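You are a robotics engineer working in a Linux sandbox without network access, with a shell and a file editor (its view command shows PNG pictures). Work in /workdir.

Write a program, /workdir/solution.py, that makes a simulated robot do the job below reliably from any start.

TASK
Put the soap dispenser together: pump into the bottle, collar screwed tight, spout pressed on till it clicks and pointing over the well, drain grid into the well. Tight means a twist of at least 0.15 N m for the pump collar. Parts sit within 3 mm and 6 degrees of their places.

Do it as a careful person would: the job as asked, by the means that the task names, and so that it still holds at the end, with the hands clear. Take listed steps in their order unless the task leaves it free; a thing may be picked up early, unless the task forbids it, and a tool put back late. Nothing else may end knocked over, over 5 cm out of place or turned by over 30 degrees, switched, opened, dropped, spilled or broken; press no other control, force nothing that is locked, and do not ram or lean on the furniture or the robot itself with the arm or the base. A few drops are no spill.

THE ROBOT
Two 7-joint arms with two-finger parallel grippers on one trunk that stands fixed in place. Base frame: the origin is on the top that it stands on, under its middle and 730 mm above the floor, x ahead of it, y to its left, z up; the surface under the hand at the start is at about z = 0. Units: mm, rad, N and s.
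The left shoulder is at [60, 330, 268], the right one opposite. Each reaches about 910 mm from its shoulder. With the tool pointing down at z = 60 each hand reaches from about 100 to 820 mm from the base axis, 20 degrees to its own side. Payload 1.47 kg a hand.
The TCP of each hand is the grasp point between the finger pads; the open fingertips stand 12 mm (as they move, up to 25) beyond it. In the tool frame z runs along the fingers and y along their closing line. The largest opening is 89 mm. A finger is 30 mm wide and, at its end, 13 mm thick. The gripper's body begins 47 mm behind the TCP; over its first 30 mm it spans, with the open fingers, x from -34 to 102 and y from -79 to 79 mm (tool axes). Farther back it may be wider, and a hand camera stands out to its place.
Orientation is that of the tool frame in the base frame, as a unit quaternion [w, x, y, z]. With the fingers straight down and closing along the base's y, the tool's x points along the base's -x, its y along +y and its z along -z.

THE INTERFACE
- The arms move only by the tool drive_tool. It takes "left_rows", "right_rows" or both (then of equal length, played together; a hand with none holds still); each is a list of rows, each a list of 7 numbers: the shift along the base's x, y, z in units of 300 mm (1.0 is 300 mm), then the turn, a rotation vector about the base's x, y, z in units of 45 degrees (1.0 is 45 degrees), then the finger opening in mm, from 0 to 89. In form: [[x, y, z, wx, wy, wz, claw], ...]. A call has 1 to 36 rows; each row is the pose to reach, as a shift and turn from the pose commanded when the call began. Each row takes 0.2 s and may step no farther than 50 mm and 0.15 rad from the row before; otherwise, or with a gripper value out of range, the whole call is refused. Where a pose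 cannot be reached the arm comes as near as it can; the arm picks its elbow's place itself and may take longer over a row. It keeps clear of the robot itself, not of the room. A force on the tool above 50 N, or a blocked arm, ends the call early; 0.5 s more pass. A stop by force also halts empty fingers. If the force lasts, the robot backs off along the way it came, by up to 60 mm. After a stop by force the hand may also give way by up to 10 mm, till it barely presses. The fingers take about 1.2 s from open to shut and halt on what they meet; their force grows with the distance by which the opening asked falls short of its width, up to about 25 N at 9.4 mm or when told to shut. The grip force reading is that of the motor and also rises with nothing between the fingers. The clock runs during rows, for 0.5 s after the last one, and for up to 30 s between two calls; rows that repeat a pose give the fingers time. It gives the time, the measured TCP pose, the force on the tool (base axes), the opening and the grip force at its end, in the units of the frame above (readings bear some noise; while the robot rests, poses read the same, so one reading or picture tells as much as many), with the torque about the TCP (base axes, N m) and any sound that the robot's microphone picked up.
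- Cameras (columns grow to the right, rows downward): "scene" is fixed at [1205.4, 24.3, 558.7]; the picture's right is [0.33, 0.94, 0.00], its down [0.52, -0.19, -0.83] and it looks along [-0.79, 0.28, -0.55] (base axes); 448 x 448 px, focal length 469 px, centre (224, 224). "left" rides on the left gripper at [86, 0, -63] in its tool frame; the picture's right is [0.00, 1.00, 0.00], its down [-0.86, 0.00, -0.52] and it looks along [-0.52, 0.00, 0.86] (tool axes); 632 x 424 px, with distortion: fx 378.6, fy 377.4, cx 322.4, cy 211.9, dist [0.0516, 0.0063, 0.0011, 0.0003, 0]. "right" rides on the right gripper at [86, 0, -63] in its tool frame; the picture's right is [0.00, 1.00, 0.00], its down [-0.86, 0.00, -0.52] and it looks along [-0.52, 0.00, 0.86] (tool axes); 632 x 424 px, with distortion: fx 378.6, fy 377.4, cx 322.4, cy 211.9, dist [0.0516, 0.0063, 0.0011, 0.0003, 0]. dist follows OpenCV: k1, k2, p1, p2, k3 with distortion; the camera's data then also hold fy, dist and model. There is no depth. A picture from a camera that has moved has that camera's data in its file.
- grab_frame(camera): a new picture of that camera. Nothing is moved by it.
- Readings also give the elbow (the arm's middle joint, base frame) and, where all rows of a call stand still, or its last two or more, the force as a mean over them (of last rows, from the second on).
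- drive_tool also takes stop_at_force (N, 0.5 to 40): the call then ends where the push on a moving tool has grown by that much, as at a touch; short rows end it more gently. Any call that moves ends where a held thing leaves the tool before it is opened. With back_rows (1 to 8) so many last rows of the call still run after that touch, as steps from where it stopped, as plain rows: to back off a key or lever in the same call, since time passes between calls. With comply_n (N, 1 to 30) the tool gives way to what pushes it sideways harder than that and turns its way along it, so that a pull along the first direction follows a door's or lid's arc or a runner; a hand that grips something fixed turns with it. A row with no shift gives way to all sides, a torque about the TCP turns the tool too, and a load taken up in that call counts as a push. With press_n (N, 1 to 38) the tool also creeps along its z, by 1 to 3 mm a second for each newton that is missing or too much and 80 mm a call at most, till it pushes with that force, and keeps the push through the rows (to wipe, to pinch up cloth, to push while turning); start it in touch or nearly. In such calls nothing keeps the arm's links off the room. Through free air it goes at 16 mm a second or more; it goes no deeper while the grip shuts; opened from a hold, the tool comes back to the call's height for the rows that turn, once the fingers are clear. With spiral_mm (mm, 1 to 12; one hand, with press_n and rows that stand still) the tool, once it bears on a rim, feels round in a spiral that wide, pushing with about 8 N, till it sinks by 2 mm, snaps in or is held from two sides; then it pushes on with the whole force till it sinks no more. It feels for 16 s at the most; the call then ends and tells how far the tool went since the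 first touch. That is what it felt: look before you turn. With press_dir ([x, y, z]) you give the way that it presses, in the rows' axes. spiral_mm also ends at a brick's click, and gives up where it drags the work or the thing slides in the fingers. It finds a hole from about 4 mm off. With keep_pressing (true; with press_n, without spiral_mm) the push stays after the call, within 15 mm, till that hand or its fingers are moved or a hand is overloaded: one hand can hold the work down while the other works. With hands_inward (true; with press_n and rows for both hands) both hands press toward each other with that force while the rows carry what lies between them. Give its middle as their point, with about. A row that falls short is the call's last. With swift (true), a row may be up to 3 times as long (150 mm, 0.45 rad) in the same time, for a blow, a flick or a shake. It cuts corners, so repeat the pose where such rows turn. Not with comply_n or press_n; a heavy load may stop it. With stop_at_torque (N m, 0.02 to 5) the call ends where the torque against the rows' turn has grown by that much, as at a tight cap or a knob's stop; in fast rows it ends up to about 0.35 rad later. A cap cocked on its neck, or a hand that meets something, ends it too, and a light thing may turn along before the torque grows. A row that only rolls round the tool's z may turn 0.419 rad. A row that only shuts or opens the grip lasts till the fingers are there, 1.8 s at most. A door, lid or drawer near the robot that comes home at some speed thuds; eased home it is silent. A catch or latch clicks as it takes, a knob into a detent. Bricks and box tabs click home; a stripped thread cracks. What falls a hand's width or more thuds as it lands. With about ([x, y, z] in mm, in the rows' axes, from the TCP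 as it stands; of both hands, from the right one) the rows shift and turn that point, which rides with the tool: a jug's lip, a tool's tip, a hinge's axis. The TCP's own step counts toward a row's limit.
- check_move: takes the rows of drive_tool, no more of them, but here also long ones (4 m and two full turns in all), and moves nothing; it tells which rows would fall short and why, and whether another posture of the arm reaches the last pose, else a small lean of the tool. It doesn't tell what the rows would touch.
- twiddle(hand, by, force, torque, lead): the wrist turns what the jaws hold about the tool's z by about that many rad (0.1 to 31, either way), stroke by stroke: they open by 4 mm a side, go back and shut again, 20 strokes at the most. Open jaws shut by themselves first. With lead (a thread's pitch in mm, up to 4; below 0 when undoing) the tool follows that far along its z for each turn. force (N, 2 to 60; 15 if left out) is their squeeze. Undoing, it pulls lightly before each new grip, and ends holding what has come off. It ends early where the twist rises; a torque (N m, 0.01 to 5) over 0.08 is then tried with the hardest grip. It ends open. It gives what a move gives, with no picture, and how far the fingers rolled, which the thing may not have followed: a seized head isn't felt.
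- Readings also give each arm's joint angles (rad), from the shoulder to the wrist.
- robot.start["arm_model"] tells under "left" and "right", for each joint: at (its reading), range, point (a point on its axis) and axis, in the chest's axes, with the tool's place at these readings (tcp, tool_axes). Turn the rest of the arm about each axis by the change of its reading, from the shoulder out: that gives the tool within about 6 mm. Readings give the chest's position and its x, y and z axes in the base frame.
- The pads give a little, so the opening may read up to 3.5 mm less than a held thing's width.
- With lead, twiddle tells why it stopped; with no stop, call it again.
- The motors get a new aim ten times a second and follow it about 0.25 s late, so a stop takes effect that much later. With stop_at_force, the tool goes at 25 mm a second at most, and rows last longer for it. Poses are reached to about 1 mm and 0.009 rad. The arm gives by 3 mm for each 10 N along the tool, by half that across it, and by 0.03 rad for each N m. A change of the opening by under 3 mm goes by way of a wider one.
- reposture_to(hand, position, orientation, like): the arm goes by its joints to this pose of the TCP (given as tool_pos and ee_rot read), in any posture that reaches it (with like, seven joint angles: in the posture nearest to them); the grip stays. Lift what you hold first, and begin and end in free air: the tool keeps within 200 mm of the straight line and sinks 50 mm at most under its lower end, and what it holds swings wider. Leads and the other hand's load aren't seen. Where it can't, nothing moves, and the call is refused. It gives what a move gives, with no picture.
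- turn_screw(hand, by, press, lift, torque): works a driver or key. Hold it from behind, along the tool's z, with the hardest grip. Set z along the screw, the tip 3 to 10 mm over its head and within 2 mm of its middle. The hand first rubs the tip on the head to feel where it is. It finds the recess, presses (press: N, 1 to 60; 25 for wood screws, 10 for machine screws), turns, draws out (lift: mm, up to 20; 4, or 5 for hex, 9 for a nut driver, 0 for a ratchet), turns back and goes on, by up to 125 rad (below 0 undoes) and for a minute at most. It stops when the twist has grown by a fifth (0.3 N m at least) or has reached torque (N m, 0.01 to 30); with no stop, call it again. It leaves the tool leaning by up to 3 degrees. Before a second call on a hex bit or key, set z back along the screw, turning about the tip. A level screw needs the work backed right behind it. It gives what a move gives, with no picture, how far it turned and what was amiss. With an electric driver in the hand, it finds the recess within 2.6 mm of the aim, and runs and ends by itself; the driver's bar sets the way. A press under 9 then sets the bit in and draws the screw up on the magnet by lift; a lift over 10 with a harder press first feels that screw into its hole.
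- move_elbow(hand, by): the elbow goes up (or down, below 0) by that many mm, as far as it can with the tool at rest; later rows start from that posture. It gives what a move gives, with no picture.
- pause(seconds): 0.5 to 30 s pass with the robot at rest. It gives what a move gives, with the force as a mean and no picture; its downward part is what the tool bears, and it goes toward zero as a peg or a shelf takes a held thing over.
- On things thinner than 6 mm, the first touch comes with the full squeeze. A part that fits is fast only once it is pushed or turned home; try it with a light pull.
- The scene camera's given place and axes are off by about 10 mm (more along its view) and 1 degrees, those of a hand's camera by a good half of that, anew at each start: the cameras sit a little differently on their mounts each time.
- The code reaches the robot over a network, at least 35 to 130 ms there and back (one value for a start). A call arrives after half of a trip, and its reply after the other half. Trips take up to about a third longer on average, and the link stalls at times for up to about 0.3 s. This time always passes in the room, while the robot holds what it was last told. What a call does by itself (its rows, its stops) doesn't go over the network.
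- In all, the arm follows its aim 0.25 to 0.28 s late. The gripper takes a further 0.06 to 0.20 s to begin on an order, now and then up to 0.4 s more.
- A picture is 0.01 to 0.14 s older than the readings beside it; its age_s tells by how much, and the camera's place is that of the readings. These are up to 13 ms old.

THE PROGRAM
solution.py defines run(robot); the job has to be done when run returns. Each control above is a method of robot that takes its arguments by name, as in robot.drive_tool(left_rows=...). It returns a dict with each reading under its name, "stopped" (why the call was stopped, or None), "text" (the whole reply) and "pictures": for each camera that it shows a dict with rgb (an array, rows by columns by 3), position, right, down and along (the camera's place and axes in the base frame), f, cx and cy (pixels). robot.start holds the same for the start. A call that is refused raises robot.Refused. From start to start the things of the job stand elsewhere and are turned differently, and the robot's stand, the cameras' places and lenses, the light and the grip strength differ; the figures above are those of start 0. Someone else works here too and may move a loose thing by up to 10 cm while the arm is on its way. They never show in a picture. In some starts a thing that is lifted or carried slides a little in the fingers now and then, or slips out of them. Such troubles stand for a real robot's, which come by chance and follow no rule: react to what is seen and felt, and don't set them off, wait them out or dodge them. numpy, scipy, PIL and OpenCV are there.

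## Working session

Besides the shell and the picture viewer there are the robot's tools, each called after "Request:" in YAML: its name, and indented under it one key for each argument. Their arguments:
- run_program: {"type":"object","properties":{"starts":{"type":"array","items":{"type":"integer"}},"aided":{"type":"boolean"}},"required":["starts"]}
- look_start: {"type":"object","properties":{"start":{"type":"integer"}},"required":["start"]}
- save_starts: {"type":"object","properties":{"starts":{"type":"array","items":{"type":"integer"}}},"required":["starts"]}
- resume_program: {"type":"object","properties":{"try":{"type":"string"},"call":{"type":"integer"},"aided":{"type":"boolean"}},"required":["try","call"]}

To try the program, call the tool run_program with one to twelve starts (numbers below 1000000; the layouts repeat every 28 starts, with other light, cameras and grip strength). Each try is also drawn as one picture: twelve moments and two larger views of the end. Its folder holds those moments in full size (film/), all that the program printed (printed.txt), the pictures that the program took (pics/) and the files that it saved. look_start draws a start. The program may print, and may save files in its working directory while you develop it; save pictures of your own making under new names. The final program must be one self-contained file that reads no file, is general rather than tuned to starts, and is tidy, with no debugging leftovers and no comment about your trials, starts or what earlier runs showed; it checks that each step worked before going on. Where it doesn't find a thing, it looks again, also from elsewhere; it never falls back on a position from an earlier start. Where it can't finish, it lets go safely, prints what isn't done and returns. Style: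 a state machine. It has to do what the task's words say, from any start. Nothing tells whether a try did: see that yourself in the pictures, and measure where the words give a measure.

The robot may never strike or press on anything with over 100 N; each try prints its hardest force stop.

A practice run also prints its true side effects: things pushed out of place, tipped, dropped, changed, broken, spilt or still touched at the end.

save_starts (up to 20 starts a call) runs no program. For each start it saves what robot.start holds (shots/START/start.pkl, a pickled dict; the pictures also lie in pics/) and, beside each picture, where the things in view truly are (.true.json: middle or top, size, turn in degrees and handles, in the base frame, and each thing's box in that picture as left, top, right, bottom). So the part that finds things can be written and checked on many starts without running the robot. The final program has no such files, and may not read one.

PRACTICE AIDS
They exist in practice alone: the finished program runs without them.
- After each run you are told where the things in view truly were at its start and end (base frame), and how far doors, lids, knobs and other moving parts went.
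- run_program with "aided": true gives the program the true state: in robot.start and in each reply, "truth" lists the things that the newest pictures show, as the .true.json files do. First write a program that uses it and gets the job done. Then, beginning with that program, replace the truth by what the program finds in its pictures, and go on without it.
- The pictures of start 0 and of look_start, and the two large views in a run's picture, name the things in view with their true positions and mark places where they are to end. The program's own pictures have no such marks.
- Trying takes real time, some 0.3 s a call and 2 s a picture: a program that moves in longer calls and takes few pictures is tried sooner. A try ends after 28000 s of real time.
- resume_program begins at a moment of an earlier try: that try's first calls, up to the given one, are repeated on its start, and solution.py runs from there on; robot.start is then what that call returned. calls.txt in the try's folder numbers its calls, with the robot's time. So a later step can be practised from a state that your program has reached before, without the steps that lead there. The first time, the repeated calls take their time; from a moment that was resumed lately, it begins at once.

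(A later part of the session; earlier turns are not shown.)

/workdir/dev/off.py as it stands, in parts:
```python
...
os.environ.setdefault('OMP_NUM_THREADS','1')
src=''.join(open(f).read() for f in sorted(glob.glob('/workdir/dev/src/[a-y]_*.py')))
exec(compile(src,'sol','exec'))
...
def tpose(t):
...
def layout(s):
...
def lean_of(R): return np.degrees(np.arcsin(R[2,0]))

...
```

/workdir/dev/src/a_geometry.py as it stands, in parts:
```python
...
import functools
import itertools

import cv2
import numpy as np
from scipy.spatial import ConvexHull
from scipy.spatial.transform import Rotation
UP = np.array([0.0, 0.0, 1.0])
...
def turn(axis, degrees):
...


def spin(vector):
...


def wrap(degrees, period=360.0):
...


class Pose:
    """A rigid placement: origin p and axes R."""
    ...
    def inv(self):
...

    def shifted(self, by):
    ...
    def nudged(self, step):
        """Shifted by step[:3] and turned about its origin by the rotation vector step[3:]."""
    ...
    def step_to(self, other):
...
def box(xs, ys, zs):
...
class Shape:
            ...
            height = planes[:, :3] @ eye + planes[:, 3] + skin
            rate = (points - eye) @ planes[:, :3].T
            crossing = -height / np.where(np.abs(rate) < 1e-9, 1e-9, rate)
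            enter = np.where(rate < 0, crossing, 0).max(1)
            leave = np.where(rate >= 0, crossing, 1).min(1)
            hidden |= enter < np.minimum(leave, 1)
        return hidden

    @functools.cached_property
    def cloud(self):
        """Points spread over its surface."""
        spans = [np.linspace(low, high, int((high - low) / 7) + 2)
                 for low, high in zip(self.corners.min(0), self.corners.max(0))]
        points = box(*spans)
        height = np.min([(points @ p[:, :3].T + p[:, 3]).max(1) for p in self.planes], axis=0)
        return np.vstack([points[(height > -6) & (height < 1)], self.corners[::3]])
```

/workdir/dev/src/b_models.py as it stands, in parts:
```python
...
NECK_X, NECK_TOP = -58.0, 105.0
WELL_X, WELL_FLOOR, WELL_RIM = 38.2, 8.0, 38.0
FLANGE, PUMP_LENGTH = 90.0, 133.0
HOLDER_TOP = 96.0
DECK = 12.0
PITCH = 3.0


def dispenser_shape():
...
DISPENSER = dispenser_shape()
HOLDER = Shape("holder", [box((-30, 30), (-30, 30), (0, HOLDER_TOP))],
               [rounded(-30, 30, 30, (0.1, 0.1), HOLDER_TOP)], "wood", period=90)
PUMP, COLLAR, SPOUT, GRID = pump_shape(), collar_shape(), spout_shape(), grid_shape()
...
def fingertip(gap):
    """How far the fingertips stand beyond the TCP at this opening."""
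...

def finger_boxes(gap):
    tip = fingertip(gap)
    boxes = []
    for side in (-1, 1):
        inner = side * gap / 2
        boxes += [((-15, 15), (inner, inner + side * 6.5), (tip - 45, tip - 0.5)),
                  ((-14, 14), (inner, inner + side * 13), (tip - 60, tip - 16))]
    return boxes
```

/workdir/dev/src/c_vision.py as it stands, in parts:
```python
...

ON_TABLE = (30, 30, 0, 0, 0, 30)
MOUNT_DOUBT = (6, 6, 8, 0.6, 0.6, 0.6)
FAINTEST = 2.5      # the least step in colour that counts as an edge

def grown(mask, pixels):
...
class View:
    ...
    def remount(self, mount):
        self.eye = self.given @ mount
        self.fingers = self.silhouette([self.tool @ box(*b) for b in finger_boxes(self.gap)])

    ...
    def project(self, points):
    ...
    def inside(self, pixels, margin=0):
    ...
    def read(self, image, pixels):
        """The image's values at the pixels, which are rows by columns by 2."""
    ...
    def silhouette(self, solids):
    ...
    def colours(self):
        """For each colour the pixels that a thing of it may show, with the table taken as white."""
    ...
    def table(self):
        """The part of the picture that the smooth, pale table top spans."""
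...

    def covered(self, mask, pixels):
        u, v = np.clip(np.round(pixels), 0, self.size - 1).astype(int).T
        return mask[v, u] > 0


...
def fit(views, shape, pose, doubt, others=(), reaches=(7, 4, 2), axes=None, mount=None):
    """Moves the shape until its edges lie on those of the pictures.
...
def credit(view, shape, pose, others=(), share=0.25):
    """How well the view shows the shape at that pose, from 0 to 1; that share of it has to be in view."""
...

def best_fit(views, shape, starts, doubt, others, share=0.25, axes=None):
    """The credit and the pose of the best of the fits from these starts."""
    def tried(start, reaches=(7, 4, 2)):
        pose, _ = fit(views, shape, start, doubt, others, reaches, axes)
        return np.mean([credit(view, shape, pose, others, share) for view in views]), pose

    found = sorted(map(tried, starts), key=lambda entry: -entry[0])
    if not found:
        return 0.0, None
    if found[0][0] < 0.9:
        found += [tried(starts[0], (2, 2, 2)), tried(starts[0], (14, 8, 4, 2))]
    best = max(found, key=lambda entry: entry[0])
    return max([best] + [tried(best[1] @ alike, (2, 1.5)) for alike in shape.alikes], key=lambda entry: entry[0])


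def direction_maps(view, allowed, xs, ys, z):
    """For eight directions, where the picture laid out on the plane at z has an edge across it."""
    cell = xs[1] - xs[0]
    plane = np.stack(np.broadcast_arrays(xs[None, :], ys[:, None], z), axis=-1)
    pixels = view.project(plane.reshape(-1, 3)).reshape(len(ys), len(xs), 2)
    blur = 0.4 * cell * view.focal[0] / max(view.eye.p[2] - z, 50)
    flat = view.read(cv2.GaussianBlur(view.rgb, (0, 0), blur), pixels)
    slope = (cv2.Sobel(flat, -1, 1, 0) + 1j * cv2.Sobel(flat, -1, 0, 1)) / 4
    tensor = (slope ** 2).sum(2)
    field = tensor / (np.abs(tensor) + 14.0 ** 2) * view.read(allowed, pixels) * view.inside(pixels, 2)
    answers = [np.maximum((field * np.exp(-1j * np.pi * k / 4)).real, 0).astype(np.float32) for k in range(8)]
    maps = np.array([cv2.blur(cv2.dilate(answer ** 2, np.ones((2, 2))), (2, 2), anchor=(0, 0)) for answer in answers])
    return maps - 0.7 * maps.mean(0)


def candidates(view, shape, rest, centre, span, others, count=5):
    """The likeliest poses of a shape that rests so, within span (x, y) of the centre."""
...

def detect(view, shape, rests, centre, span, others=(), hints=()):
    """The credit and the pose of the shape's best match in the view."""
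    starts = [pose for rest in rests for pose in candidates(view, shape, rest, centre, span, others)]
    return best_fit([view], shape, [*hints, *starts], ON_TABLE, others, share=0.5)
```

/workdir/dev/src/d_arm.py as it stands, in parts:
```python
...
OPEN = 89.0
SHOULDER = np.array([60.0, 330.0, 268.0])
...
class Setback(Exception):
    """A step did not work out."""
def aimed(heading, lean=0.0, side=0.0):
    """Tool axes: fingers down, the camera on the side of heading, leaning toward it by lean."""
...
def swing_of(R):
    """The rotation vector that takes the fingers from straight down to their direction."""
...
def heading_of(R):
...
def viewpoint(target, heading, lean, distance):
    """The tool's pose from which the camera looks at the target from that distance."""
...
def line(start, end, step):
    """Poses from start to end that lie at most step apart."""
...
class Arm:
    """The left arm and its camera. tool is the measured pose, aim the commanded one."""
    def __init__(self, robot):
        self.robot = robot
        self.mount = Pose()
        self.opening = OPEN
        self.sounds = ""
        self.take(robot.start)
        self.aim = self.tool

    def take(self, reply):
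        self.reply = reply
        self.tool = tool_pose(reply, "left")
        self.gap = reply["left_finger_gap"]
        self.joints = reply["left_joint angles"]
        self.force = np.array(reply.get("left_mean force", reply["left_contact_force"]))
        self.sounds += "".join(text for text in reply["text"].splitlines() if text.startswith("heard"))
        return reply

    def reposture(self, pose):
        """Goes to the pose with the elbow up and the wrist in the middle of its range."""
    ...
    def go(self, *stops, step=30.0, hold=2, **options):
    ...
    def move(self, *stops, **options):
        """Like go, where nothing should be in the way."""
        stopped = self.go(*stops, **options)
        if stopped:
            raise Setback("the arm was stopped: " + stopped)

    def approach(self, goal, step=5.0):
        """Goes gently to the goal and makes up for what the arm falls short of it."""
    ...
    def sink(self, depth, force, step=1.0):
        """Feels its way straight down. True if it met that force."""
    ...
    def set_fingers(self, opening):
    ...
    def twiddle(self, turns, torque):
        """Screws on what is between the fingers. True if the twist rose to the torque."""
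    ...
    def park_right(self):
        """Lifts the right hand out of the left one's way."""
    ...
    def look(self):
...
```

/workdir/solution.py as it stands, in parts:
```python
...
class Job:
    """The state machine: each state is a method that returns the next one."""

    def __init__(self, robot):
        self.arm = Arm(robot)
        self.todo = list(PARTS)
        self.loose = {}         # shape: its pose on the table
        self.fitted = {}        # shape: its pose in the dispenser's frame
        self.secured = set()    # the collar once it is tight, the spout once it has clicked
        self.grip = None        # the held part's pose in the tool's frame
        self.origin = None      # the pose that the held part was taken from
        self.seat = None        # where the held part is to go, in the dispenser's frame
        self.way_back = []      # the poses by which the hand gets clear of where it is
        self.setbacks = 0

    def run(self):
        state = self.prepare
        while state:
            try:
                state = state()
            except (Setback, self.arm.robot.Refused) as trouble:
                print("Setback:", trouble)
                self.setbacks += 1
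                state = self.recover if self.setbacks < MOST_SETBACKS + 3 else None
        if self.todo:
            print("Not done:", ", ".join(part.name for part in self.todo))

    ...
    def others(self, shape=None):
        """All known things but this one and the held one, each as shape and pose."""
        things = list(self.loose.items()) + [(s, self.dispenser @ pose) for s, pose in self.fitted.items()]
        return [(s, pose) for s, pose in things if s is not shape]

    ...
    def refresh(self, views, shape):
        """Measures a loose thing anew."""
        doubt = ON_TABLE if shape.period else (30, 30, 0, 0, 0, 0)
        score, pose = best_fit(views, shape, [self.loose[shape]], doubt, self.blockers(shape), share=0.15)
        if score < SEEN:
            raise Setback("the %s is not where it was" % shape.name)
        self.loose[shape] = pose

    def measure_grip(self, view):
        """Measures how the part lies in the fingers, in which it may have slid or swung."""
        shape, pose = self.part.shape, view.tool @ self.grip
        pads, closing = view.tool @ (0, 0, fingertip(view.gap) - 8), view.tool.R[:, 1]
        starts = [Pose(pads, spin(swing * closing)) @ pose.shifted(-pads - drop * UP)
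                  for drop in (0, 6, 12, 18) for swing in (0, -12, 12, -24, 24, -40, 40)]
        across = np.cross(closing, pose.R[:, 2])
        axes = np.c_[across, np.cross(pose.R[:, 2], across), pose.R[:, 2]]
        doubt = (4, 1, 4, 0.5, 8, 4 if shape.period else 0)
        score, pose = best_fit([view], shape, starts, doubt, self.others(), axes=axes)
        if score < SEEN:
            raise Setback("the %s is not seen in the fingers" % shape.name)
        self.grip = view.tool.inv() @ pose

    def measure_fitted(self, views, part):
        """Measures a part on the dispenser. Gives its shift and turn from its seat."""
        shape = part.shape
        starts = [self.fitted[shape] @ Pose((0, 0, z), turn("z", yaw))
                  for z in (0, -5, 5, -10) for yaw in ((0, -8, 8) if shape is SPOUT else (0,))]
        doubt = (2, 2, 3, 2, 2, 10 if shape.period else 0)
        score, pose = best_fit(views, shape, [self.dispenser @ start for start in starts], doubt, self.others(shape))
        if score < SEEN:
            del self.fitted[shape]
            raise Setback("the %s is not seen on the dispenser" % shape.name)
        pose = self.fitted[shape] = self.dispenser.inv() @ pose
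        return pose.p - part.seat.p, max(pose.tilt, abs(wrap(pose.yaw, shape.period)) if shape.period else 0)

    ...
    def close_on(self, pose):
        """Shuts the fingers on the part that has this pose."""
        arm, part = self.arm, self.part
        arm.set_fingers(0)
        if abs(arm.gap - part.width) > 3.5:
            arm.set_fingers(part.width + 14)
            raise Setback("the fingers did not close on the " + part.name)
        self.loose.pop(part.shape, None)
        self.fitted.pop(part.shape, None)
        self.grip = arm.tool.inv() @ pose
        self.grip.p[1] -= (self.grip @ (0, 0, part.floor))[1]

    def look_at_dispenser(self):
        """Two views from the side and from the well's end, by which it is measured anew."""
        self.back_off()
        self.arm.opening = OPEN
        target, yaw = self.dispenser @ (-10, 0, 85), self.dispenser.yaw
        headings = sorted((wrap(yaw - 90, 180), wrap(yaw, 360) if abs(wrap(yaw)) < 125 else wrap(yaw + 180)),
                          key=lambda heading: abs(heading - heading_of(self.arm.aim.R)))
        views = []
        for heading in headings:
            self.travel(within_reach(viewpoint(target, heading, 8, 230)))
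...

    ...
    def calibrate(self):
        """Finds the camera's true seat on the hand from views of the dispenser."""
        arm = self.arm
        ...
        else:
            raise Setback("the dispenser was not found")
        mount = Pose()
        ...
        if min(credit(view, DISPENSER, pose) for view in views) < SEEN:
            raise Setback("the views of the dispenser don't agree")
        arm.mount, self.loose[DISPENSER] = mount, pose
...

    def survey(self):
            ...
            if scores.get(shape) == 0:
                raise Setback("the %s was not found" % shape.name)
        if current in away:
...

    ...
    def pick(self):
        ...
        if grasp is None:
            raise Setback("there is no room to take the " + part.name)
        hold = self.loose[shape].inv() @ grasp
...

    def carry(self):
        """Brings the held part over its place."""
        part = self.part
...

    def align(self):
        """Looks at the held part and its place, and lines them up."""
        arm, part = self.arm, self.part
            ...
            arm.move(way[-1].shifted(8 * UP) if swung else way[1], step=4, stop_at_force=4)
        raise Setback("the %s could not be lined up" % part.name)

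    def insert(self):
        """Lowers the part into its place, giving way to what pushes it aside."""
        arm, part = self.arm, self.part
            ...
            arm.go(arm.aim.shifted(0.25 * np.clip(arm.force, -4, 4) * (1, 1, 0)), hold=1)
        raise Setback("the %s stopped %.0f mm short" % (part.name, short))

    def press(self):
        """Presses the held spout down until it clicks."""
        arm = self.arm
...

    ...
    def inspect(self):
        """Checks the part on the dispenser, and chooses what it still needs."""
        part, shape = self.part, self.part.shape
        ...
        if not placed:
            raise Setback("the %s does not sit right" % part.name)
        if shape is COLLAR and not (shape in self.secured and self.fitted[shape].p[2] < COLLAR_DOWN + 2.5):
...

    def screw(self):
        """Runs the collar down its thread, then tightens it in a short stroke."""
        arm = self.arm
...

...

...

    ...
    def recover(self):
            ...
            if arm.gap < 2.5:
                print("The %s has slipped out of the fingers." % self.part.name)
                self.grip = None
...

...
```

```bash
cd /workdir; mkdir -p dev/old/src2; cp dev/src/* dev/old/src2/
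cat > dev/src/e_plan.py <<'E'


# ---------------------------------------------------------------------------- planning

STRETCH = 643.0
PLAY = 12.0         # how much wider than a part the fingers are opened
HAND_BOXES = [((-29, 29), (-52, 52), (-62, -47)), ((-35, 35), (-52, 52), (-80, -62)),
              ((-38, 38), (-52, 52), (-185, -80)), ((-60, 60), (-60, 60), (-300, -185)),
              ((-57, -30), (-16, 16), (-124, -80)), ((72, 111), (-23, 23), (-105, -62)),
              ((30, 95), (-23, 23), (-130, -85)), ((-8, 8), (-88, 88), (-92, -42))]
HAND_CORNERS = np.vstack([box(*b) for b in HAND_BOXES])
POSTURES = np.array([aimed(0, lean, side) for lean in range(-36, 57, 4) for side in range(-48, 49, 4)])


@dataclasses.dataclass(frozen=True, eq=False)
class Handle:
    """Where fingers can hold a part: they close along the frame's y, or anyhow across its z if it is round."""

    frame: Pose
    width: float
    round: bool


@dataclasses.dataclass(frozen=True, eq=False)
class Part:
    """A part to be fitted, and how it is held and put in its place."""

    shape: Shape
    seat: Pose          # its place when let go, in the dispenser's frame
    entry: float        # how far above that place it first may touch
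    snug: float         # how far above that place the fit gets close
    floor: float        # the height on it that the fingertips stay above
    width: float
    lift: float         # how far it has to rise to come free
    lean: float         # the hand's preferred lean
    skews: tuple        # how far the closing line may turn from its y; () if it is round
    lies: tuple         # the ways it can lie on the table, the best first
    handles: tuple      # where it can be held for laying it down elsewhere

    @property
    def name(self):
        return self.shape.name

    @functools.cached_property
    def rests(self):
        """Its poses on the table, with its middle over the origin."""
        return [Pose((*-R[:2] @ self.shape.middle, -(self.shape.corners @ R[2]).min()), R) for R in self.lies]

    @functools.cached_property
    def holds(self):
        """The tool's poses, in the part's frame, that suit fitting it, each with its cost, the cheapest first."""
        if self.skews:
            headings = [(half + skew, abs(skew) + half / 20) for half in (0, 180) for skew in self.skews]
        else:
            headings = [(heading, 0) for heading in range(0, 360, 10)]
        sides = (0, -3, 3, -6, 6) if self.skews else (0,)
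        options = itertools.product(headings, range(-52, 53, 4), sides, (0, -6, 6))
        return sorted(((cost + abs(lean - self.lean) + 6 * abs(side) + 3 * abs(offset),
                        self.hold(aimed(heading, lean, side), offset))
                       for (heading, cost), lean, side, offset in options), key=cost_of)

    def hold(self, R, offset=0.0):
        """The tool's pose, in the part's frame, with these axes and as low as the fingertips may go."""
        rise = 2.5 + 8 * abs(R[2, 2]) + 16 * abs(R[2, 0]) + offset * R[2, 0] + (self.width / 2 + 10) * abs(R[2, 1])
        return Pose((self.floor + rise) * UP - R @ (offset, 0, pad_middle(self.width)), R)


UPRIGHT, OVERTURNED = np.eye(3), turn("x", 180)
PARTS = (
    Part(PUMP, seat=Pose((NECK_X, 0, NECK_TOP - FLANGE)), entry=FLANGE, snug=38, floor=FLANGE + 2, width=14,
         lift=102, lean=8, skews=(), lies=(turn("y", 83.7),),
         handles=(Handle(Pose((0, 0, 70)), 16, True), Handle(Pose((0, 0, 112)), 14, True))),
    Part(COLLAR, seat=Pose((NECK_X, 0, 103)), entry=45, snug=9, floor=0, width=36,
         lift=12, lean=0, skews=(), lies=(UPRIGHT, turn("y", 90), OVERTURNED),
         handles=(Handle(Pose((0, 0, 7)), 36, True), Handle(Pose((0, 0, 8.5), turn("x", 90)), 17, False))),
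    Part(SPOUT, seat=Pose((NECK_X, 0, 138)), entry=10, snug=10, floor=0, width=26,
         lift=12, lean=0, skews=(0, -12, 12, -22, 22),
         lies=(UPRIGHT, turn("xy", (90, 9.7)), turn("xy", (-90, 9.7)), OVERTURNED),
         handles=(Handle(Pose((0, 0, 11)), 26, True), Handle(Pose((32, 0, 18), turn("y", 90)), 7, True))),
    Part(GRID, seat=Pose((WELL_X, 0, WELL_FLOOR)), entry=30, snug=30, floor=DECK - 1, width=22,
         lift=12, lean=-20, skews=(0,), lies=(UPRIGHT, turn("x", 134), turn("y", 155.4)),
         handles=(Handle(Pose((0, 0, 24)), 22, False),
                  *(Handle(Pose((x, 0, 6)), 64, False) for x in (-36, 0, 36)),
                  *(Handle(Pose((0, y, 6), turn("x", 90)), 12, False) for y in (-27, 27)))),
)


def cost_of(option):
    return option[0]


def cloud_of(things):
    return np.vstack([np.zeros((0, 3))] + [pose @ shape.cloud for shape, pose in things])


def stretch(tool):
    """How far the wrist is from the shoulder with the tool so."""
    flange = tool @ (0, 0, -247) - SHOULDER
    along = flange @ tool.R[:, 2]
    return np.hypot(along, np.sqrt(flange @ flange - along ** 2) - 76)


def azimuth(point):
    return np.degrees(np.arctan2(*(point - SHOULDER)[1::-1]))


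def within_reach(tool):
    """The pose, with the fingers leaning outward as far as is needed to reach it."""
    axis = turn("z", azimuth(tool.p)) @ [0, -2, 0]
    for _ in range(25):
        if stretch(tool) > STRETCH - 8:
            tool = tool.nudged(np.r_[0, 0, 0, axis])
    return tool


@functools.cache
def tip_corners(width):
    """The corners of the fingertips as they close on a thing of that width."""
    outer = (width + PLAY) / 2 + 13
    return box((-16, 16), (-outer, outer), [fingertip(width)])


def clearance(tool, opening, cloud, load=None):
    """The distance, up to 20, of the hand and its load from the cloud and, but for the fingers, from the table."""
    inner, tip = opening / 2, fingertip(opening)
    boxes = HAND_BOXES + [((-16, 16), (inner, inner + 14), (-30, tip)), ((-16, 16), (inner, inner + 31), (-60, tip - 45))]
    corners = HAND_CORNERS
    if load is not None:
        extent = np.vstack([load, load * (1, -1, 1)])
        boxes.append(np.c_[extent.min(0) - 7, extent.max(0) + 7])
        corners = np.vstack([corners, load])
    low, high = np.moveaxis(np.array(boxes, float), 2, 0)
    local = tool.inv() @ cloud
    local[:, 1] = np.abs(local[:, 1])
    local = local[((local > low.min(0) - 20) & (local < high.max(0) + 20)).all(1), None]
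    beyond = np.maximum(np.maximum(low - local, local - high), 0)
    return min(np.sqrt(np.einsum("ijk,ijk->ij", beyond, beyond).min(initial=400)), (tool @ corners)[:, 2].min())


def strain(tools, width, cloud):
    """How awkward these poses of the tool are; infinite if one can't be taken."""
    reach = max(stretch(tool) for tool in tools)
    roll = max(abs(wrap(heading_of(tool.R) - azimuth(tool.p))) for tool in tools)
    if reach > STRETCH or roll > 140:
        return np.inf
    room = 20
    for tool in tools:
        room = min(room, clearance(tool, width + PLAY, cloud))
        if room < 1.8:
            return np.inf
    return max(reach - STRETCH + 20, 0) + max(roll - 100, 0) / 2 + roll / 20 + 3 * max(16 - room, 0)


def way_down(part, tool):
    """The poses from which the hand looks at a part on its way to this grasp."""
    near = tool @ Pose((0, 0, -45 if part.shape is PUMP else -27))
    return [within_reach(near.shifted(45 * UP)), within_reach(near)]


def way_up(part, tool):
    """The poses by which the hand lifts a part from this grasp."""
    free = tool.shifted(part.lift * UP)
    return [free, within_reach(free.shifted(25 * UP)), within_reach(free.shifted(50 * UP))]


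def way_in(part, tool, dispenser):
    """The poses by which the held part comes to its place, from that place upward; the grid passes the nozzle."""
    hover = tool.shifted((part.entry + 10) * UP)
    return [tool, hover, hover.shifted(dispenser.R @ (35 if part.shape is GRID else 0, 0, 18))]


def grasp_strain(part, tool, width, cloud, failed):
    """How awkward it is to take the part with this pose of the tool."""
    if (tool.R[2, 2] > -0.55 or stretch(tool) > STRETCH or (tool @ tip_corners(width))[:, 2].min() < 1
            or any(np.linalg.norm(tool.step_to(other)) < 15 for other in failed)
            or strain([tool], width, cloud) == np.inf):
        return np.inf
    return strain([tool, *way_down(part, tool), *way_up(part, tool)], width, cloud)


def best_seat(part, grip, dispenser, cloud):
    """The cost and the pose of the part's place, turned as suits the hand that holds it so."""
    seats = [dispenser @ part.seat @ Pose(R=turn("z", yaw)) for yaw in np.arange(0, 360, part.shape.period or 15)]
    return min(((strain(way_in(part, seat @ grip.inv(), dispenser), part.width, cloud), seat) for seat in seats),
               key=cost_of)


def squared(part, grip):
    """The grip once the pads have centred the part and set its axis along their faces."""
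    pads = np.array([0, 0, pad_middle(part.width)])
    axis = grip.R[:, 2]
    grip = Pose(pads, spin(np.degrees(np.cross(axis, axis * (1, 0, 1))))) @ grip.shifted(-pads)
    return grip.shifted((0, -grip.p[1], 0))


def best_grasp(part, pose, dispenser, cloud, failed):
    """The easiest pose of the tool from which the part can be lifted and fitted, or None."""
    best, lowest, seat_costs = None, np.inf, {}
    for cost, hold in part.holds:
        if cost >= lowest:
            break
        cost += grasp_strain(part, pose @ hold, part.width, cloud, failed)
        if cost < lowest:
            grip = squared(part, hold.inv())
            key = tuple(np.round(grip.R.ravel() if part.skews else grip.R[:, 2], 2))
            if key not in seat_costs:
                seat_costs[key] = best_seat(part, grip, dispenser, cloud)[0]
            cost += seat_costs[key]
        if cost < lowest:
            best, lowest = pose @ hold, cost
    return best


def best_posture(part, grip, width):
    """The cost and the pose of the tool that leaves the held part over the origin, as near its best rest as may be."""
    ups = POSTURES[:, 2]
    bottom = (grip @ part.shape.corners @ ups.T).min(0)
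    hand = np.minimum((tip_corners(width) @ ups.T).min(0) - 1, (HAND_CORNERS @ ups.T).min(0) - 4)
    middle = grip @ part.shape.middle
    amiss = np.abs(np.degrees(np.arccos(np.clip(ups @ grip.R[:, 2], -1, 1))) - part.rests[0].tilt)
    lean = np.degrees(np.arccos(-ups[:, 2]))
    costs = 2 * amiss + 0.3 * lean + (ups @ middle - bottom) + 100 * np.maximum(bottom - hand, 0)
    best = costs.argmin()
    R = POSTURES[best]
    return costs[best], Pose((*-R[:2] @ middle, -min(bottom[best], hand[best])), R)


def handle_grasps(part, pose):
    """Poses of the tool at the part's handles, with the fingertips clear of what it lies on, and the widths."""
    support = max((pose @ part.shape.corners)[:, 2].min(), 0)
    for handle in part.handles:
        for roll, pitch in itertools.product(range(0, 360, 12 if handle.round else 180), range(0, 360, 6)):
            pads = pose @ handle.frame @ Pose(R=turn("yz", (pitch, roll)))
            if pads.R[2, 2] < -0.55:
                tool = pads @ Pose((0, 0, -pad_middle(handle.width)))
                upward = pads.R[2] * (1, 0, 1)
                wanting = support + 2 - (tool @ tip_corners(handle.width))[:, 2].min()
                shift = upward / (upward @ upward) * max(wanting, 0)
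                if shift[2] > (-9 if handle.width > 20 else -6):
                    yield tool @ Pose(shift), handle.width


def best_handle(part, pose, cloud, failed):
    """The pose of the tool and the width by which the part is best moved and righted, or None."""
    own = pose @ part.shape.cloud
    options = [(best_posture(part, tool.inv() @ pose, width)[0] + 0.5 * np.linalg.norm(swing_of(tool.R)), tool, width)
               for tool, width in handle_grasps(part, pose) if clearance(tool, width + 5, own) > 0.5]
    best, lowest = None, np.inf
    for cost, tool, width in sorted(options, key=cost_of):
        if cost >= lowest:
            break
        cost += grasp_strain(part, tool, width, cloud, failed) / 2
        if cost < lowest:
            best, lowest = (tool, width), cost
    return best


def best_release(part, grip, width, spots, cloud, near):
    """The pose of the tool that lays the held part down with room round it and its top toward the robot."""
    _, posture = best_posture(part, grip, width)
    room = cKDTree(cloud[:, :2]).query(spots[:, :2])[0]
    reach = np.linalg.norm((spots - SHOULDER)[:, :2], axis=1)
    costs = np.maximum(130 - room, 0) + np.abs(reach - 590) / 2 + np.linalg.norm((spots - near)[:, :2], axis=1) / 8
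    options = []
    for number, heading in itertools.product(costs.argsort()[:90:6], range(-140, 141, 20)):
        tool = Pose(spots[number], turn("z", heading)) @ posture
        outward = turn("z", azimuth(tool.p))[:, 0] @ (tool @ grip).R[:, 2]
        way = [tool, within_reach(tool.shifted(50 * UP)), within_reach(tool @ Pose((0, 0, -35)))]
        options.append((costs[number] + 40 * outward + strain(way, width, cloud), tool))
    cost, tool = min(options, key=cost_of, default=(np.inf, None))
    if cost == np.inf:
        raise Setback("there is no room to lay the %s down" % part.name)
    return tool
E
cat > dev/src/f_job.py <<'E'


# ---------------------------------------------------------------------------- the job

OVERVIEWS = [viewpoint(np.array([x, y, 0.0]), heading, lean, distance) for x, y, heading, lean, distance in (
    (660, 360, 0, 22, 400), (660, 100, 0, 22, 400), (690, 230, 0, 30, 320), (660, -60, -30, 25, 360),
    (660, 540, 20, 25, 360), (500, 460, 0, 15, 400), (500, 120, 0, 15, 400))]
SPAN = (170, 280)       # how far from its middle an overview is searched
SEEN, SURE = 0.6, 0.8   # the credit needed for a thing where it is expected, and anywhere else
MOST_SETBACKS = 18
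COLLAR_DOWN = 94.0


class Job:
    """The state machine: each state is a method that returns the next one."""

    def __init__(self, robot):
        self.arm = Arm(robot)
        self.todo = list(PARTS)
        self.loose = {}         # shape: its pose in the base frame
        self.fitted = {}        # shape: its pose in the dispenser's frame
        self.missing = set()    # things that were not where they had been
        self.dropped = set()    # parts that may lie anyhow
        self.spots = np.zeros((0, 3))   # free places on the table
        self.failed = []        # grasps that did not work out
        self.grip = None        # the held part's pose in the tool's frame
        self.width = 0.0        # its width between the pads
        self.errand = None      # the state that takes the held part on
        self.seat = None        # where it is to go, in the dispenser's frame
        self.last_seen = None   # where a dropped part left the fingers
        self.way_back = []      # the poses by which the hand gets clear of where it is
        self.screwings = 0
        self.tight = False
        self.setbacks = 0
        self.setbacks_in_hand = 0

    def run(self):
        state = self.prepare
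        while state and self.setbacks < MOST_SETBACKS + 4:
            try:
                state = state()
            except (Setback, self.arm.robot.Refused) as trouble:
                self.note(trouble)
                state = self.recover
        if self.todo:
            print("Not done:", ", ".join(part.name for part in self.todo))

    def note(self, trouble):
        print("Setback:", trouble)
        self.setbacks += 1

    # ------------------------------------------------------------ what is known

    @property
    def part(self):
        return self.todo[0]

    @property
    def dispenser(self):
        return self.loose[DISPENSER]

    def others(self, shape=None):
        """All known things but this one and the held one, each as shape and pose."""
        things = list(self.loose.items()) + [(s, self.dispenser @ pose) for s, pose in self.fitted.items()]
        return [(s, pose) for s, pose in things if s is not shape]

    def blockers(self, shape):
        held = [(self.part.shape, self.arm.tool @ self.grip)] if self.grip else []
        return self.others(shape) + held

    def refresh(self, views, shape):
        """Measures a loose thing anew."""
        known = self.loose[shape]
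        doubt = ON_TABLE if shape.period or known.tilt > 10 else (30, 30, 0, 0, 0, 0)
        score, pose = best_fit(views, shape, [known], doubt, self.blockers(shape), share=0.15)
        if score < (SEEN if np.linalg.norm(known.step_to(pose)) < 8 else SURE):
            self.missing.add(shape)
            raise Setback("the %s is not where it was" % shape.name)
        self.loose[shape] = pose

    def measure_grip(self, view):
        """Measures how the part lies in the fingers, in which it may have slid or swung."""
        shape, pose = self.part.shape, view.tool @ self.grip
        pads, closing = view.tool @ (0, 0, pad_middle(view.gap)), view.tool.R[:, 1]
        starts = [Pose(pads, spin(swing * closing)) @ pose.shifted(-pads - drop * UP)
                  for drop in (0, 7, 14) for swing in (0, -12, 12, -25, 25, -40, 40)]
        across = np.cross(closing, pose.R[:, 2])
        axes = np.c_[across, np.cross(pose.R[:, 2], across), pose.R[:, 2]]
        doubt = (4, 1, 4, 0.5, 8, 4 if shape.period else 0)
        score, pose = best_fit([view], shape, starts, doubt, self.others(), axes=axes, wariness=0.003)
        if score < SEEN - 0.05:
            raise Setback("the %s is not seen in the fingers" % shape.name)
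        self.grip = view.tool.inv() @ pose

    def sits_right(self, views, part):
        """Measures a part on the dispenser."""
        shape, threaded = part.shape, part.shape is COLLAR and self.screwings > 0
        starts = [self.fitted[shape] @ Pose((0, 0, z), turn("z", yaw))
                  for z in (0, -5, 5, -10) for yaw in ((0, -8, 8) if shape is SPOUT else (0,))]
        doubt = (2, 2, 3, 2, 2, 10 if shape.period else 0)
        score, pose = best_fit(views, shape, [self.dispenser @ start for start in starts], doubt, self.others(shape))
        if score < SEEN:
            if not threaded:
                self.lose(shape, self.dispenser @ self.fitted.pop(shape).p)
            raise Setback("the %s is not seen on the dispenser" % shape.name)
        pose = self.fitted[shape] = self.dispenser.inv() @ pose
        shift = pose.p - part.seat.p
        angle = max(pose.tilt, abs(wrap(pose.yaw, shape.period)) if shape.period else 0)
        placed = np.linalg.norm(shift[:2]) < 2.5 and shift[2] < 3.3 and angle < 4
        return threaded or (placed and (self.arm.clicked or shape is not SPOUT))

    def lose(self, shape, place):
        self.dropped.add(shape)
        self.last_seen = place

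    def guesses(self, view, centre, span):
        """Poses at which the view may show the next part near the centre, however and wherever it fell."""
        part, shape = self.part, self.part.shape
        places = [(centre * (1, 1, 0), span, self.others(shape))]
        poses = [self.dispenser @ part.seat]
        if shape in (COLLAR, SPOUT):
            places += [(self.dispenser @ (WELL_X, 0, WELL_FLOOR), (50, 50), ()),
                       (self.loose[HOLDER] @ (0, 0, HOLDER_TOP), (30, 30), ())]
        if shape is PUMP:
            poses.append(self.loose[HOLDER] @ IN_HOLDER)
        for (place, extent, others), rest in itertools.product(places, part.rests):
            if (np.abs(place - centre)[:2] < np.add(span, extent)).all():
                poses += candidates(view, shape, rest.shifted(place[2] * UP), place, extent, others, count=3)
        return [pose for pose in poses if (np.abs(pose @ shape.middle - centre)[:2] < np.add(span, 5)).all()]

    def examine(self, lead):
        """Looks closely from two sides for the next part near that point. Gives its pose or None."""
        shape, cloud, views = self.part.shape, cloud_of(self.others(self.part.shape)), []
        for heading in azimuth(lead) + np.array([-50, 50]):
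            vantages = [within_reach(viewpoint(lead, heading, 0, distance)) for distance in range(180, 400, 20)]
            views.append(self.look_from(next((v for v in vantages if clearance(v, OPEN, cloud) > 19), vantages[-1])))
        starts = [pose for view in views for pose in self.guesses(view, lead, (30, 30))]
        score, pose = best_fit(views, shape, starts, ON_TABLE, self.others(shape))
        if score < 0.85:
            askew = best_fit(views, shape, starts, ANYHOW, self.others(shape))
            score, pose = askew if askew[0] > score + 0.06 else (score, pose)
        return pose if score > SEEN + 0.05 else None

    # ------------------------------------------------------------ moves

    def travel(self, goal):
        """Out of where it is, up as far as is needed, across, and down to the goal."""
        arm = self.arm
        self.back_off()
        cloud = cloud_of(self.others())
        load = self.grip @ self.part.shape.corners if self.grip else None
        for level in range(100 if self.grip else 200, 400, 10):
            ends = [within_reach(Pose((*pose.p[:2], max(pose.p[2], level)), pose.R)) for pose in (arm.aim, goal)]
            if all(clearance(pose, max(arm.gap, arm.opening), cloud, load) > 17 for pose in line(*ends, 20)):
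                break
        arm.move(*ends)
        if ends[1].p[2] > goal.p[2] + 1:
            arm.move(goal, step=5, stop_at_force=5)

    def back_off(self):
        way, self.way_back = [pose for pose in self.way_back if pose.p[2] > self.arm.aim.p[2] + 1], []
        if way:
            self.arm.move(*way, step=10)

    def look_from(self, tool):
        self.back_off()
        if not self.grip:
            self.arm.opening = OPEN
        self.travel(tool)
        return self.arm.look()

    def look_at_dispenser(self):
        """Two views from the side and from the well's end, by which it is measured anew."""
        target, yaw = self.dispenser @ (-10, 0, 85), self.dispenser.yaw
        headings = sorted((wrap(yaw - 90, 180), wrap(yaw) if abs(wrap(yaw)) < 125 else wrap(yaw + 180)),
                          key=lambda heading: abs(heading - heading_of(self.arm.aim.R)))
        views = [self.look_from(within_reach(viewpoint(target, heading, 8, 230))) for heading in headings]
        self.refresh(views, DISPENSER)
        return views

    def let_go(self):
        self.grip = None
        self.arm.aim = self.arm.tool
        self.arm.set_fingers(self.width + PLAY)

    # ------------------------------------------------------------ states: finding things

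    def prepare(self):
        self.arm.park_right()
        self.arm.reposture(OVERVIEWS[0])
        return self.calibrate

    def calibrate(self):
        """Finds the camera's true seat on the hand from views of the dispenser."""
        for overview in OVERVIEWS:
            views = [self.look_from(overview)]
            score, pose = best_fit(views, DISPENSER, candidates(views[0], DISPENSER, Pose(), views[0].aim, SPAN, ()),
                                   ON_TABLE, (), share=0.5)
            if score > SURE - 0.05:
                break
        else:
            raise Setback("the dispenser was not found")
        mount = Pose()
        for x, z, heading, lean, distance in ((0, 50, -90, 15, 300), (-30, 70, -85, 0, 240), (-30, 70, 0, 0, 240),
                                              (-30, 70, 85, 0, 240), (0, 50, 90, 15, 300)):
            views.append(self.look_from(within_reach(viewpoint(pose @ (x, 0, z), heading, lean, distance))))
            views[-1].remount(mount)
            pose, mount = fit(views, DISPENSER, pose, ON_TABLE, reaches=(22, 14, 8, 4), mount=mount)
        pose, mount = fit(views, DISPENSER, pose, ON_TABLE, reaches=(4, 3, 2, 2), mount=mount)
        if min(credit(view, DISPENSER, pose) for view in views) < SEEN + 0.1:
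            raise Setback("the views of the dispenser don't agree")
        self.arm.mount, self.loose[DISPENSER] = mount, pose
        return self.survey

    def survey(self):
        """Finds the things that stand on the table, and the free places between them."""
        arm, current = self.arm, self.part.shape
        elsewhere = {PUMP, *self.fitted, *self.dropped, current if self.grip else None}
        scores = {shape: SURE for shape in (DISPENSER, HOLDER, GRID, COLLAR, SPOUT) if shape not in elsewhere}
        self.missing, views = set(scores), []
        for overview in OVERVIEWS:
            if max(abs(arm.joints[0]), abs(arm.joints[2])) > 1.0 and views:
                arm.reposture(arm.aim)
            view = self.look_from(overview)
            views.append(view)
            for shape in scores:
                others = [thing for thing in self.blockers(shape) if thing[0] not in self.missing]
                starts = [self.loose[shape]] if shape in self.loose else []
                starts += candidates(view, shape, Pose(), view.aim, SPAN, others)
                score, pose = best_fit([view], shape, starts, ON_TABLE, others, share=0.5)
                if score > scores[shape]:
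                    scores[shape], self.loose[shape] = score, pose
                    self.missing.discard(shape)
                if shape is HOLDER and shape in self.loose and current is PUMP and not (self.grip or self.fitted):
                    self.loose[PUMP] = self.loose[HOLDER] @ IN_HOLDER
            if len(views) > 1 and not self.missing & {DISPENSER, HOLDER, current}:
                break
        if DISPENSER in self.missing or HOLDER not in self.loose:
            raise Setback("the dispenser or the holder was not found")
        for shape in self.missing - {HOLDER}:
            self.loose.pop(shape, None)
        self.spots = free_spots(views)
        if self.grip:
            return self.errand
        if current in self.fitted:
            return self.inspect
        return self.search if current in self.dropped or current in self.missing else self.pick

    def search(self):
        """Finds the next part where it has fallen or was laid down, in whatever way it lies."""
        shape, tried = self.part.shape, []
        self.loose.pop(shape, None)
        near = self.dispenser.p if self.last_seen is None else self.last_seen
        for overview in sorted(OVERVIEWS[:2], key=lambda tool: abs(tool.p[1] - near[1])) + OVERVIEWS[2:]:
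            view = self.look_from(overview)
            leads = [best_fit([view], shape, [start], ON_TABLE, self.others(), share=0.5)
                     for start in self.guesses(view, view.aim, SPAN)]
            for score, lead in sorted(leads, key=cost_of, reverse=True)[:3]:
                middle = lead @ shape.middle
                if score > 0.5 and all(np.linalg.norm(middle - other) > 25 for other in tried):
                    tried.append(middle)
                    pose = self.examine(middle)
                    if pose:
                        self.loose[shape] = pose
                        return self.pick
        self.setbacks += MOST_SETBACKS // 3
        raise Setback("the %s was not found" % shape.name)

    # ------------------------------------------------------------ states: fitting a part

    def pick(self):
        """Takes the part for fitting it or, where it lies badly for that, for laying it down better."""
        arm, part, shape = self.arm, self.part, self.part.shape
        pose, cloud = self.loose[shape], cloud_of(self.others(shape))
        tool, self.width = best_grasp(part, pose, self.dispenser, cloud, self.failed), part.width
        self.errand = self.carry if tool else self.lay_down
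        if not tool:
            tool, self.width = best_handle(part, pose, cloud, self.failed) or (None, 0)
        if not tool:
            self.failed = []
            raise Setback("there is no room to take the " + part.name)
        hold = pose.inv() @ tool
        self.back_off()
        arm.opening = self.width + PLAY
        self.failed.append(tool)
        self.travel(way_down(part, tool)[0])
        self.refresh([arm.look()], shape)
        self.way_back = way_down(part, self.loose[shape] @ hold)[::-1]
        arm.move(self.way_back[0], step=5, stop_at_force=4)
        self.refresh([arm.look()], shape)
        arm.approach(self.loose[shape] @ hold)
        arm.set_fingers(0)
        if abs(arm.gap - self.width) > 3.5:
            self.let_go()
            raise Setback("the fingers did not close on the " + part.name)
        self.failed.pop()
        self.grip = arm.tool.inv() @ self.loose.pop(shape)
        if self.errand == self.carry:
            self.grip = squared(part, self.grip)
        arm.clicked &= shape is not SPOUT
        self.way_back, self.setbacks_in_hand = way_up(part, arm.aim), 0
        return self.errand

    def carry(self):
        """Brings the held part over its place."""
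        part = self.part
        cost, seat = best_seat(part, self.grip, self.dispenser, cloud_of(self.others()))
        if cost == np.inf:
            return self.lay_down
        self.seat = self.dispenser.inv() @ seat
        self.travel(way_in(part, seat @ self.grip.inv(), self.dispenser)[-1])
        return self.align

    def align(self):
        """Looks at the held part and its place, and lines them up."""
        arm, part = self.arm, self.part
        for _ in range(6):
            view = arm.look()
            self.measure_grip(view)
            self.refresh([view], DISPENSER)
            way = way_in(part, self.dispenser @ self.seat @ self.grip.inv(), self.dispenser)
            miss = arm.tool.step_to(way[1])
            shift, swing = np.linalg.norm(miss[:3]), np.linalg.norm(miss[3:])
            if shift < 4 and swing < 2:
                self.way_back = way[1:]
                return self.insert
            if strain(way, part.width, cloud_of(self.others())) == np.inf:
                break
            self.way_back = way[2:]
            arm.move(way[2] if swing > 5 else way[1], step=4, stop_at_force=4)
        raise Setback("the %s could not be lined up" % part.name)

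    def insert(self):
        """Lowers the part into its place, giving way to what pushes it aside."""
        arm, part = self.arm, self.part
        goal = self.dispenser @ self.seat @ self.grip.inv()
        arm.approach(goal.shifted((part.snug + 4) * UP), step=3)
        for _ in range(6):
            touched = arm.sink(arm.tool.p[2] - goal.p[2] + 7, force=3.5, step=1.2)
            short = arm.tool.p[2] - goal.p[2]
            if part.shape is SPOUT and (arm.clicked or (touched and short < 2.5)):
                return self.press
            if not touched:
                self.missing.add(DISPENSER)
                raise Setback("the %s met nothing at its place" % part.name)
            if short < 2.5:
                return self.release
            arm.go(arm.aim.shifted(0.25 * np.clip(arm.force, -4, 4) * (1, 1, 0)), hold=1)
        raise Setback("the %s stopped %.0f mm short" % (part.name, short))

    def press(self):
        """Presses the held spout down until it clicks."""
        arm = self.arm
        for _ in range(12):
            if arm.clicked or arm.force[2] > 14:
                break
            arm.move(arm.aim.shifted(-1.2 * UP), hold=1)
        return self.release

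    def release(self):
        arm, part = self.arm, self.part
        self.fitted[part.shape] = self.dispenser.inv() @ arm.tool @ self.grip
        self.let_go()
        self.way_back = way_in(part, arm.aim, self.dispenser)[1:]
        return self.inspect

    def inspect(self):
        """Checks the part on the dispenser, and chooses what it still needs."""
        views = self.look_at_dispenser()
        if self.part.shape is GRID:
            self.todo.insert(0, PARTS[-2])
            if self.sits_right(views, self.part):
                self.todo.pop(0)
        part, shape = self.part, self.part.shape
        if not self.sits_right(views, part):
            self.note("the %s does not sit right" % part.name)
            self.loose[shape] = self.dispenser @ self.fitted.pop(shape)
            self.lose(shape, self.loose[shape].p)
            return self.pick if self.setbacks < MOST_SETBACKS else self.finish
        if shape is COLLAR and not (self.tight and self.fitted[shape].p[2] < COLLAR_DOWN + 2.5):
            return self.screw if self.screwings < 4 else self.finish
        self.todo.pop(0)
        return self.survey if self.todo else self.finish

    def screw(self):
        """Runs the collar down its thread, then tightens it in a short stroke."""
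        arm, part = self.arm, self.part
        height = min(self.fitted[COLLAR].p[2], part.seat.p[2])

        def grasp():
            collar = Pose(self.dispenser @ (NECK_X, 0, height))
            return collar @ part.hold(aimed(azimuth(collar.p)))

        arm.opening = 54
        self.travel(grasp().shifted(55 * UP))
        self.refresh([arm.look()], DISPENSER)
        self.way_back = [arm.aim]
        arm.approach(grasp())
        start, torque = arm.tool.p[2], max(0.25 - 0.04 * self.screwings, 0.17)
        turns = max(height - COLLAR_DOWN, 0) / PITCH + 0.6
        self.screwings += 1
        self.tight = any(arm.twiddle(turns / 2, 0.07) for _ in range(2)) and arm.twiddle(0.08, torque)
        self.fitted[COLLAR] = Pose((NECK_X, 0, max(height + arm.tool.p[2] - start, COLLAR_DOWN)))
        return self.inspect

    # ------------------------------------------------------------ states: troubles and the end

    def recover(self):
        """Gets clear, and goes on with the held part or from a new look at everything."""
        arm = self.arm
        if self.grip:
            self.setbacks_in_hand += 1
            arm.set_fingers(0)
            if arm.gap < 2:
                print("The %s has slipped out of the fingers." % self.part.name)
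                self.lose(self.part.shape, arm.tool.p)
                self.let_go()
        self.back_off()
        spent = self.setbacks >= MOST_SETBACKS
        if self.grip and (spent or self.setbacks_in_hand > 3):
            self.errand = self.lay_down
        if self.grip and DISPENSER not in self.missing:
            return self.errand
        arm.go(within_reach(Pose((*arm.aim.p[:2], max(arm.aim.p[2], 260)), arm.aim.R)), step=15, stop_at_force=10)
        if spent:
            return self.lay_down if self.grip else self.finish
        return self.survey if DISPENSER in self.loose else self.calibrate

    def lay_down(self):
        """Sets the held part on a free place of the table, righted as far as the hand can lean."""
        arm, part = self.arm, self.part
        self.errand = self.lay_down
        tool = best_release(part, self.grip, self.width, self.spots, cloud_of(self.others()), arm.tool.p)
        self.travel(within_reach(tool.shifted(50 * UP)))
        self.way_back = [arm.aim]
        if not arm.go(tool.shifted(8 * UP), step=5, hold=0, stop_at_force=3):
            arm.sink(20, force=3)
        self.lose(part.shape, arm.tool.p)
        self.let_go()
        self.way_back = [within_reach(arm.aim @ Pose((0, 0, -35)))]
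        self.note("the %s was laid down to be taken anew" % part.name)
        return self.recover

    def finish(self):
        self.travel(OVERVIEWS[0])
        return None


def run(robot):
    Job(robot).run()
E
python - <<'E'
import re
def sub(f,a,b):
    s=open(f).read(); assert s.count(a)==1,(f,a,s.count(a)); open(f,'w').write(s.replace(a,b))
A,B,C,D=['dev/src/'+n for n in ('a_geometry.py','b_models.py','c_vision.py','d_arm.py')]
sub(A,'from scipy.spatial import ConvexHull','from scipy.spatial import ConvexHull, cKDTree')
sub(B,'PITCH = 3.0\n','PITCH = 3.0\nIN_HOLDER = Pose((0, 0, HOLDER_TOP - FLANGE))\n')
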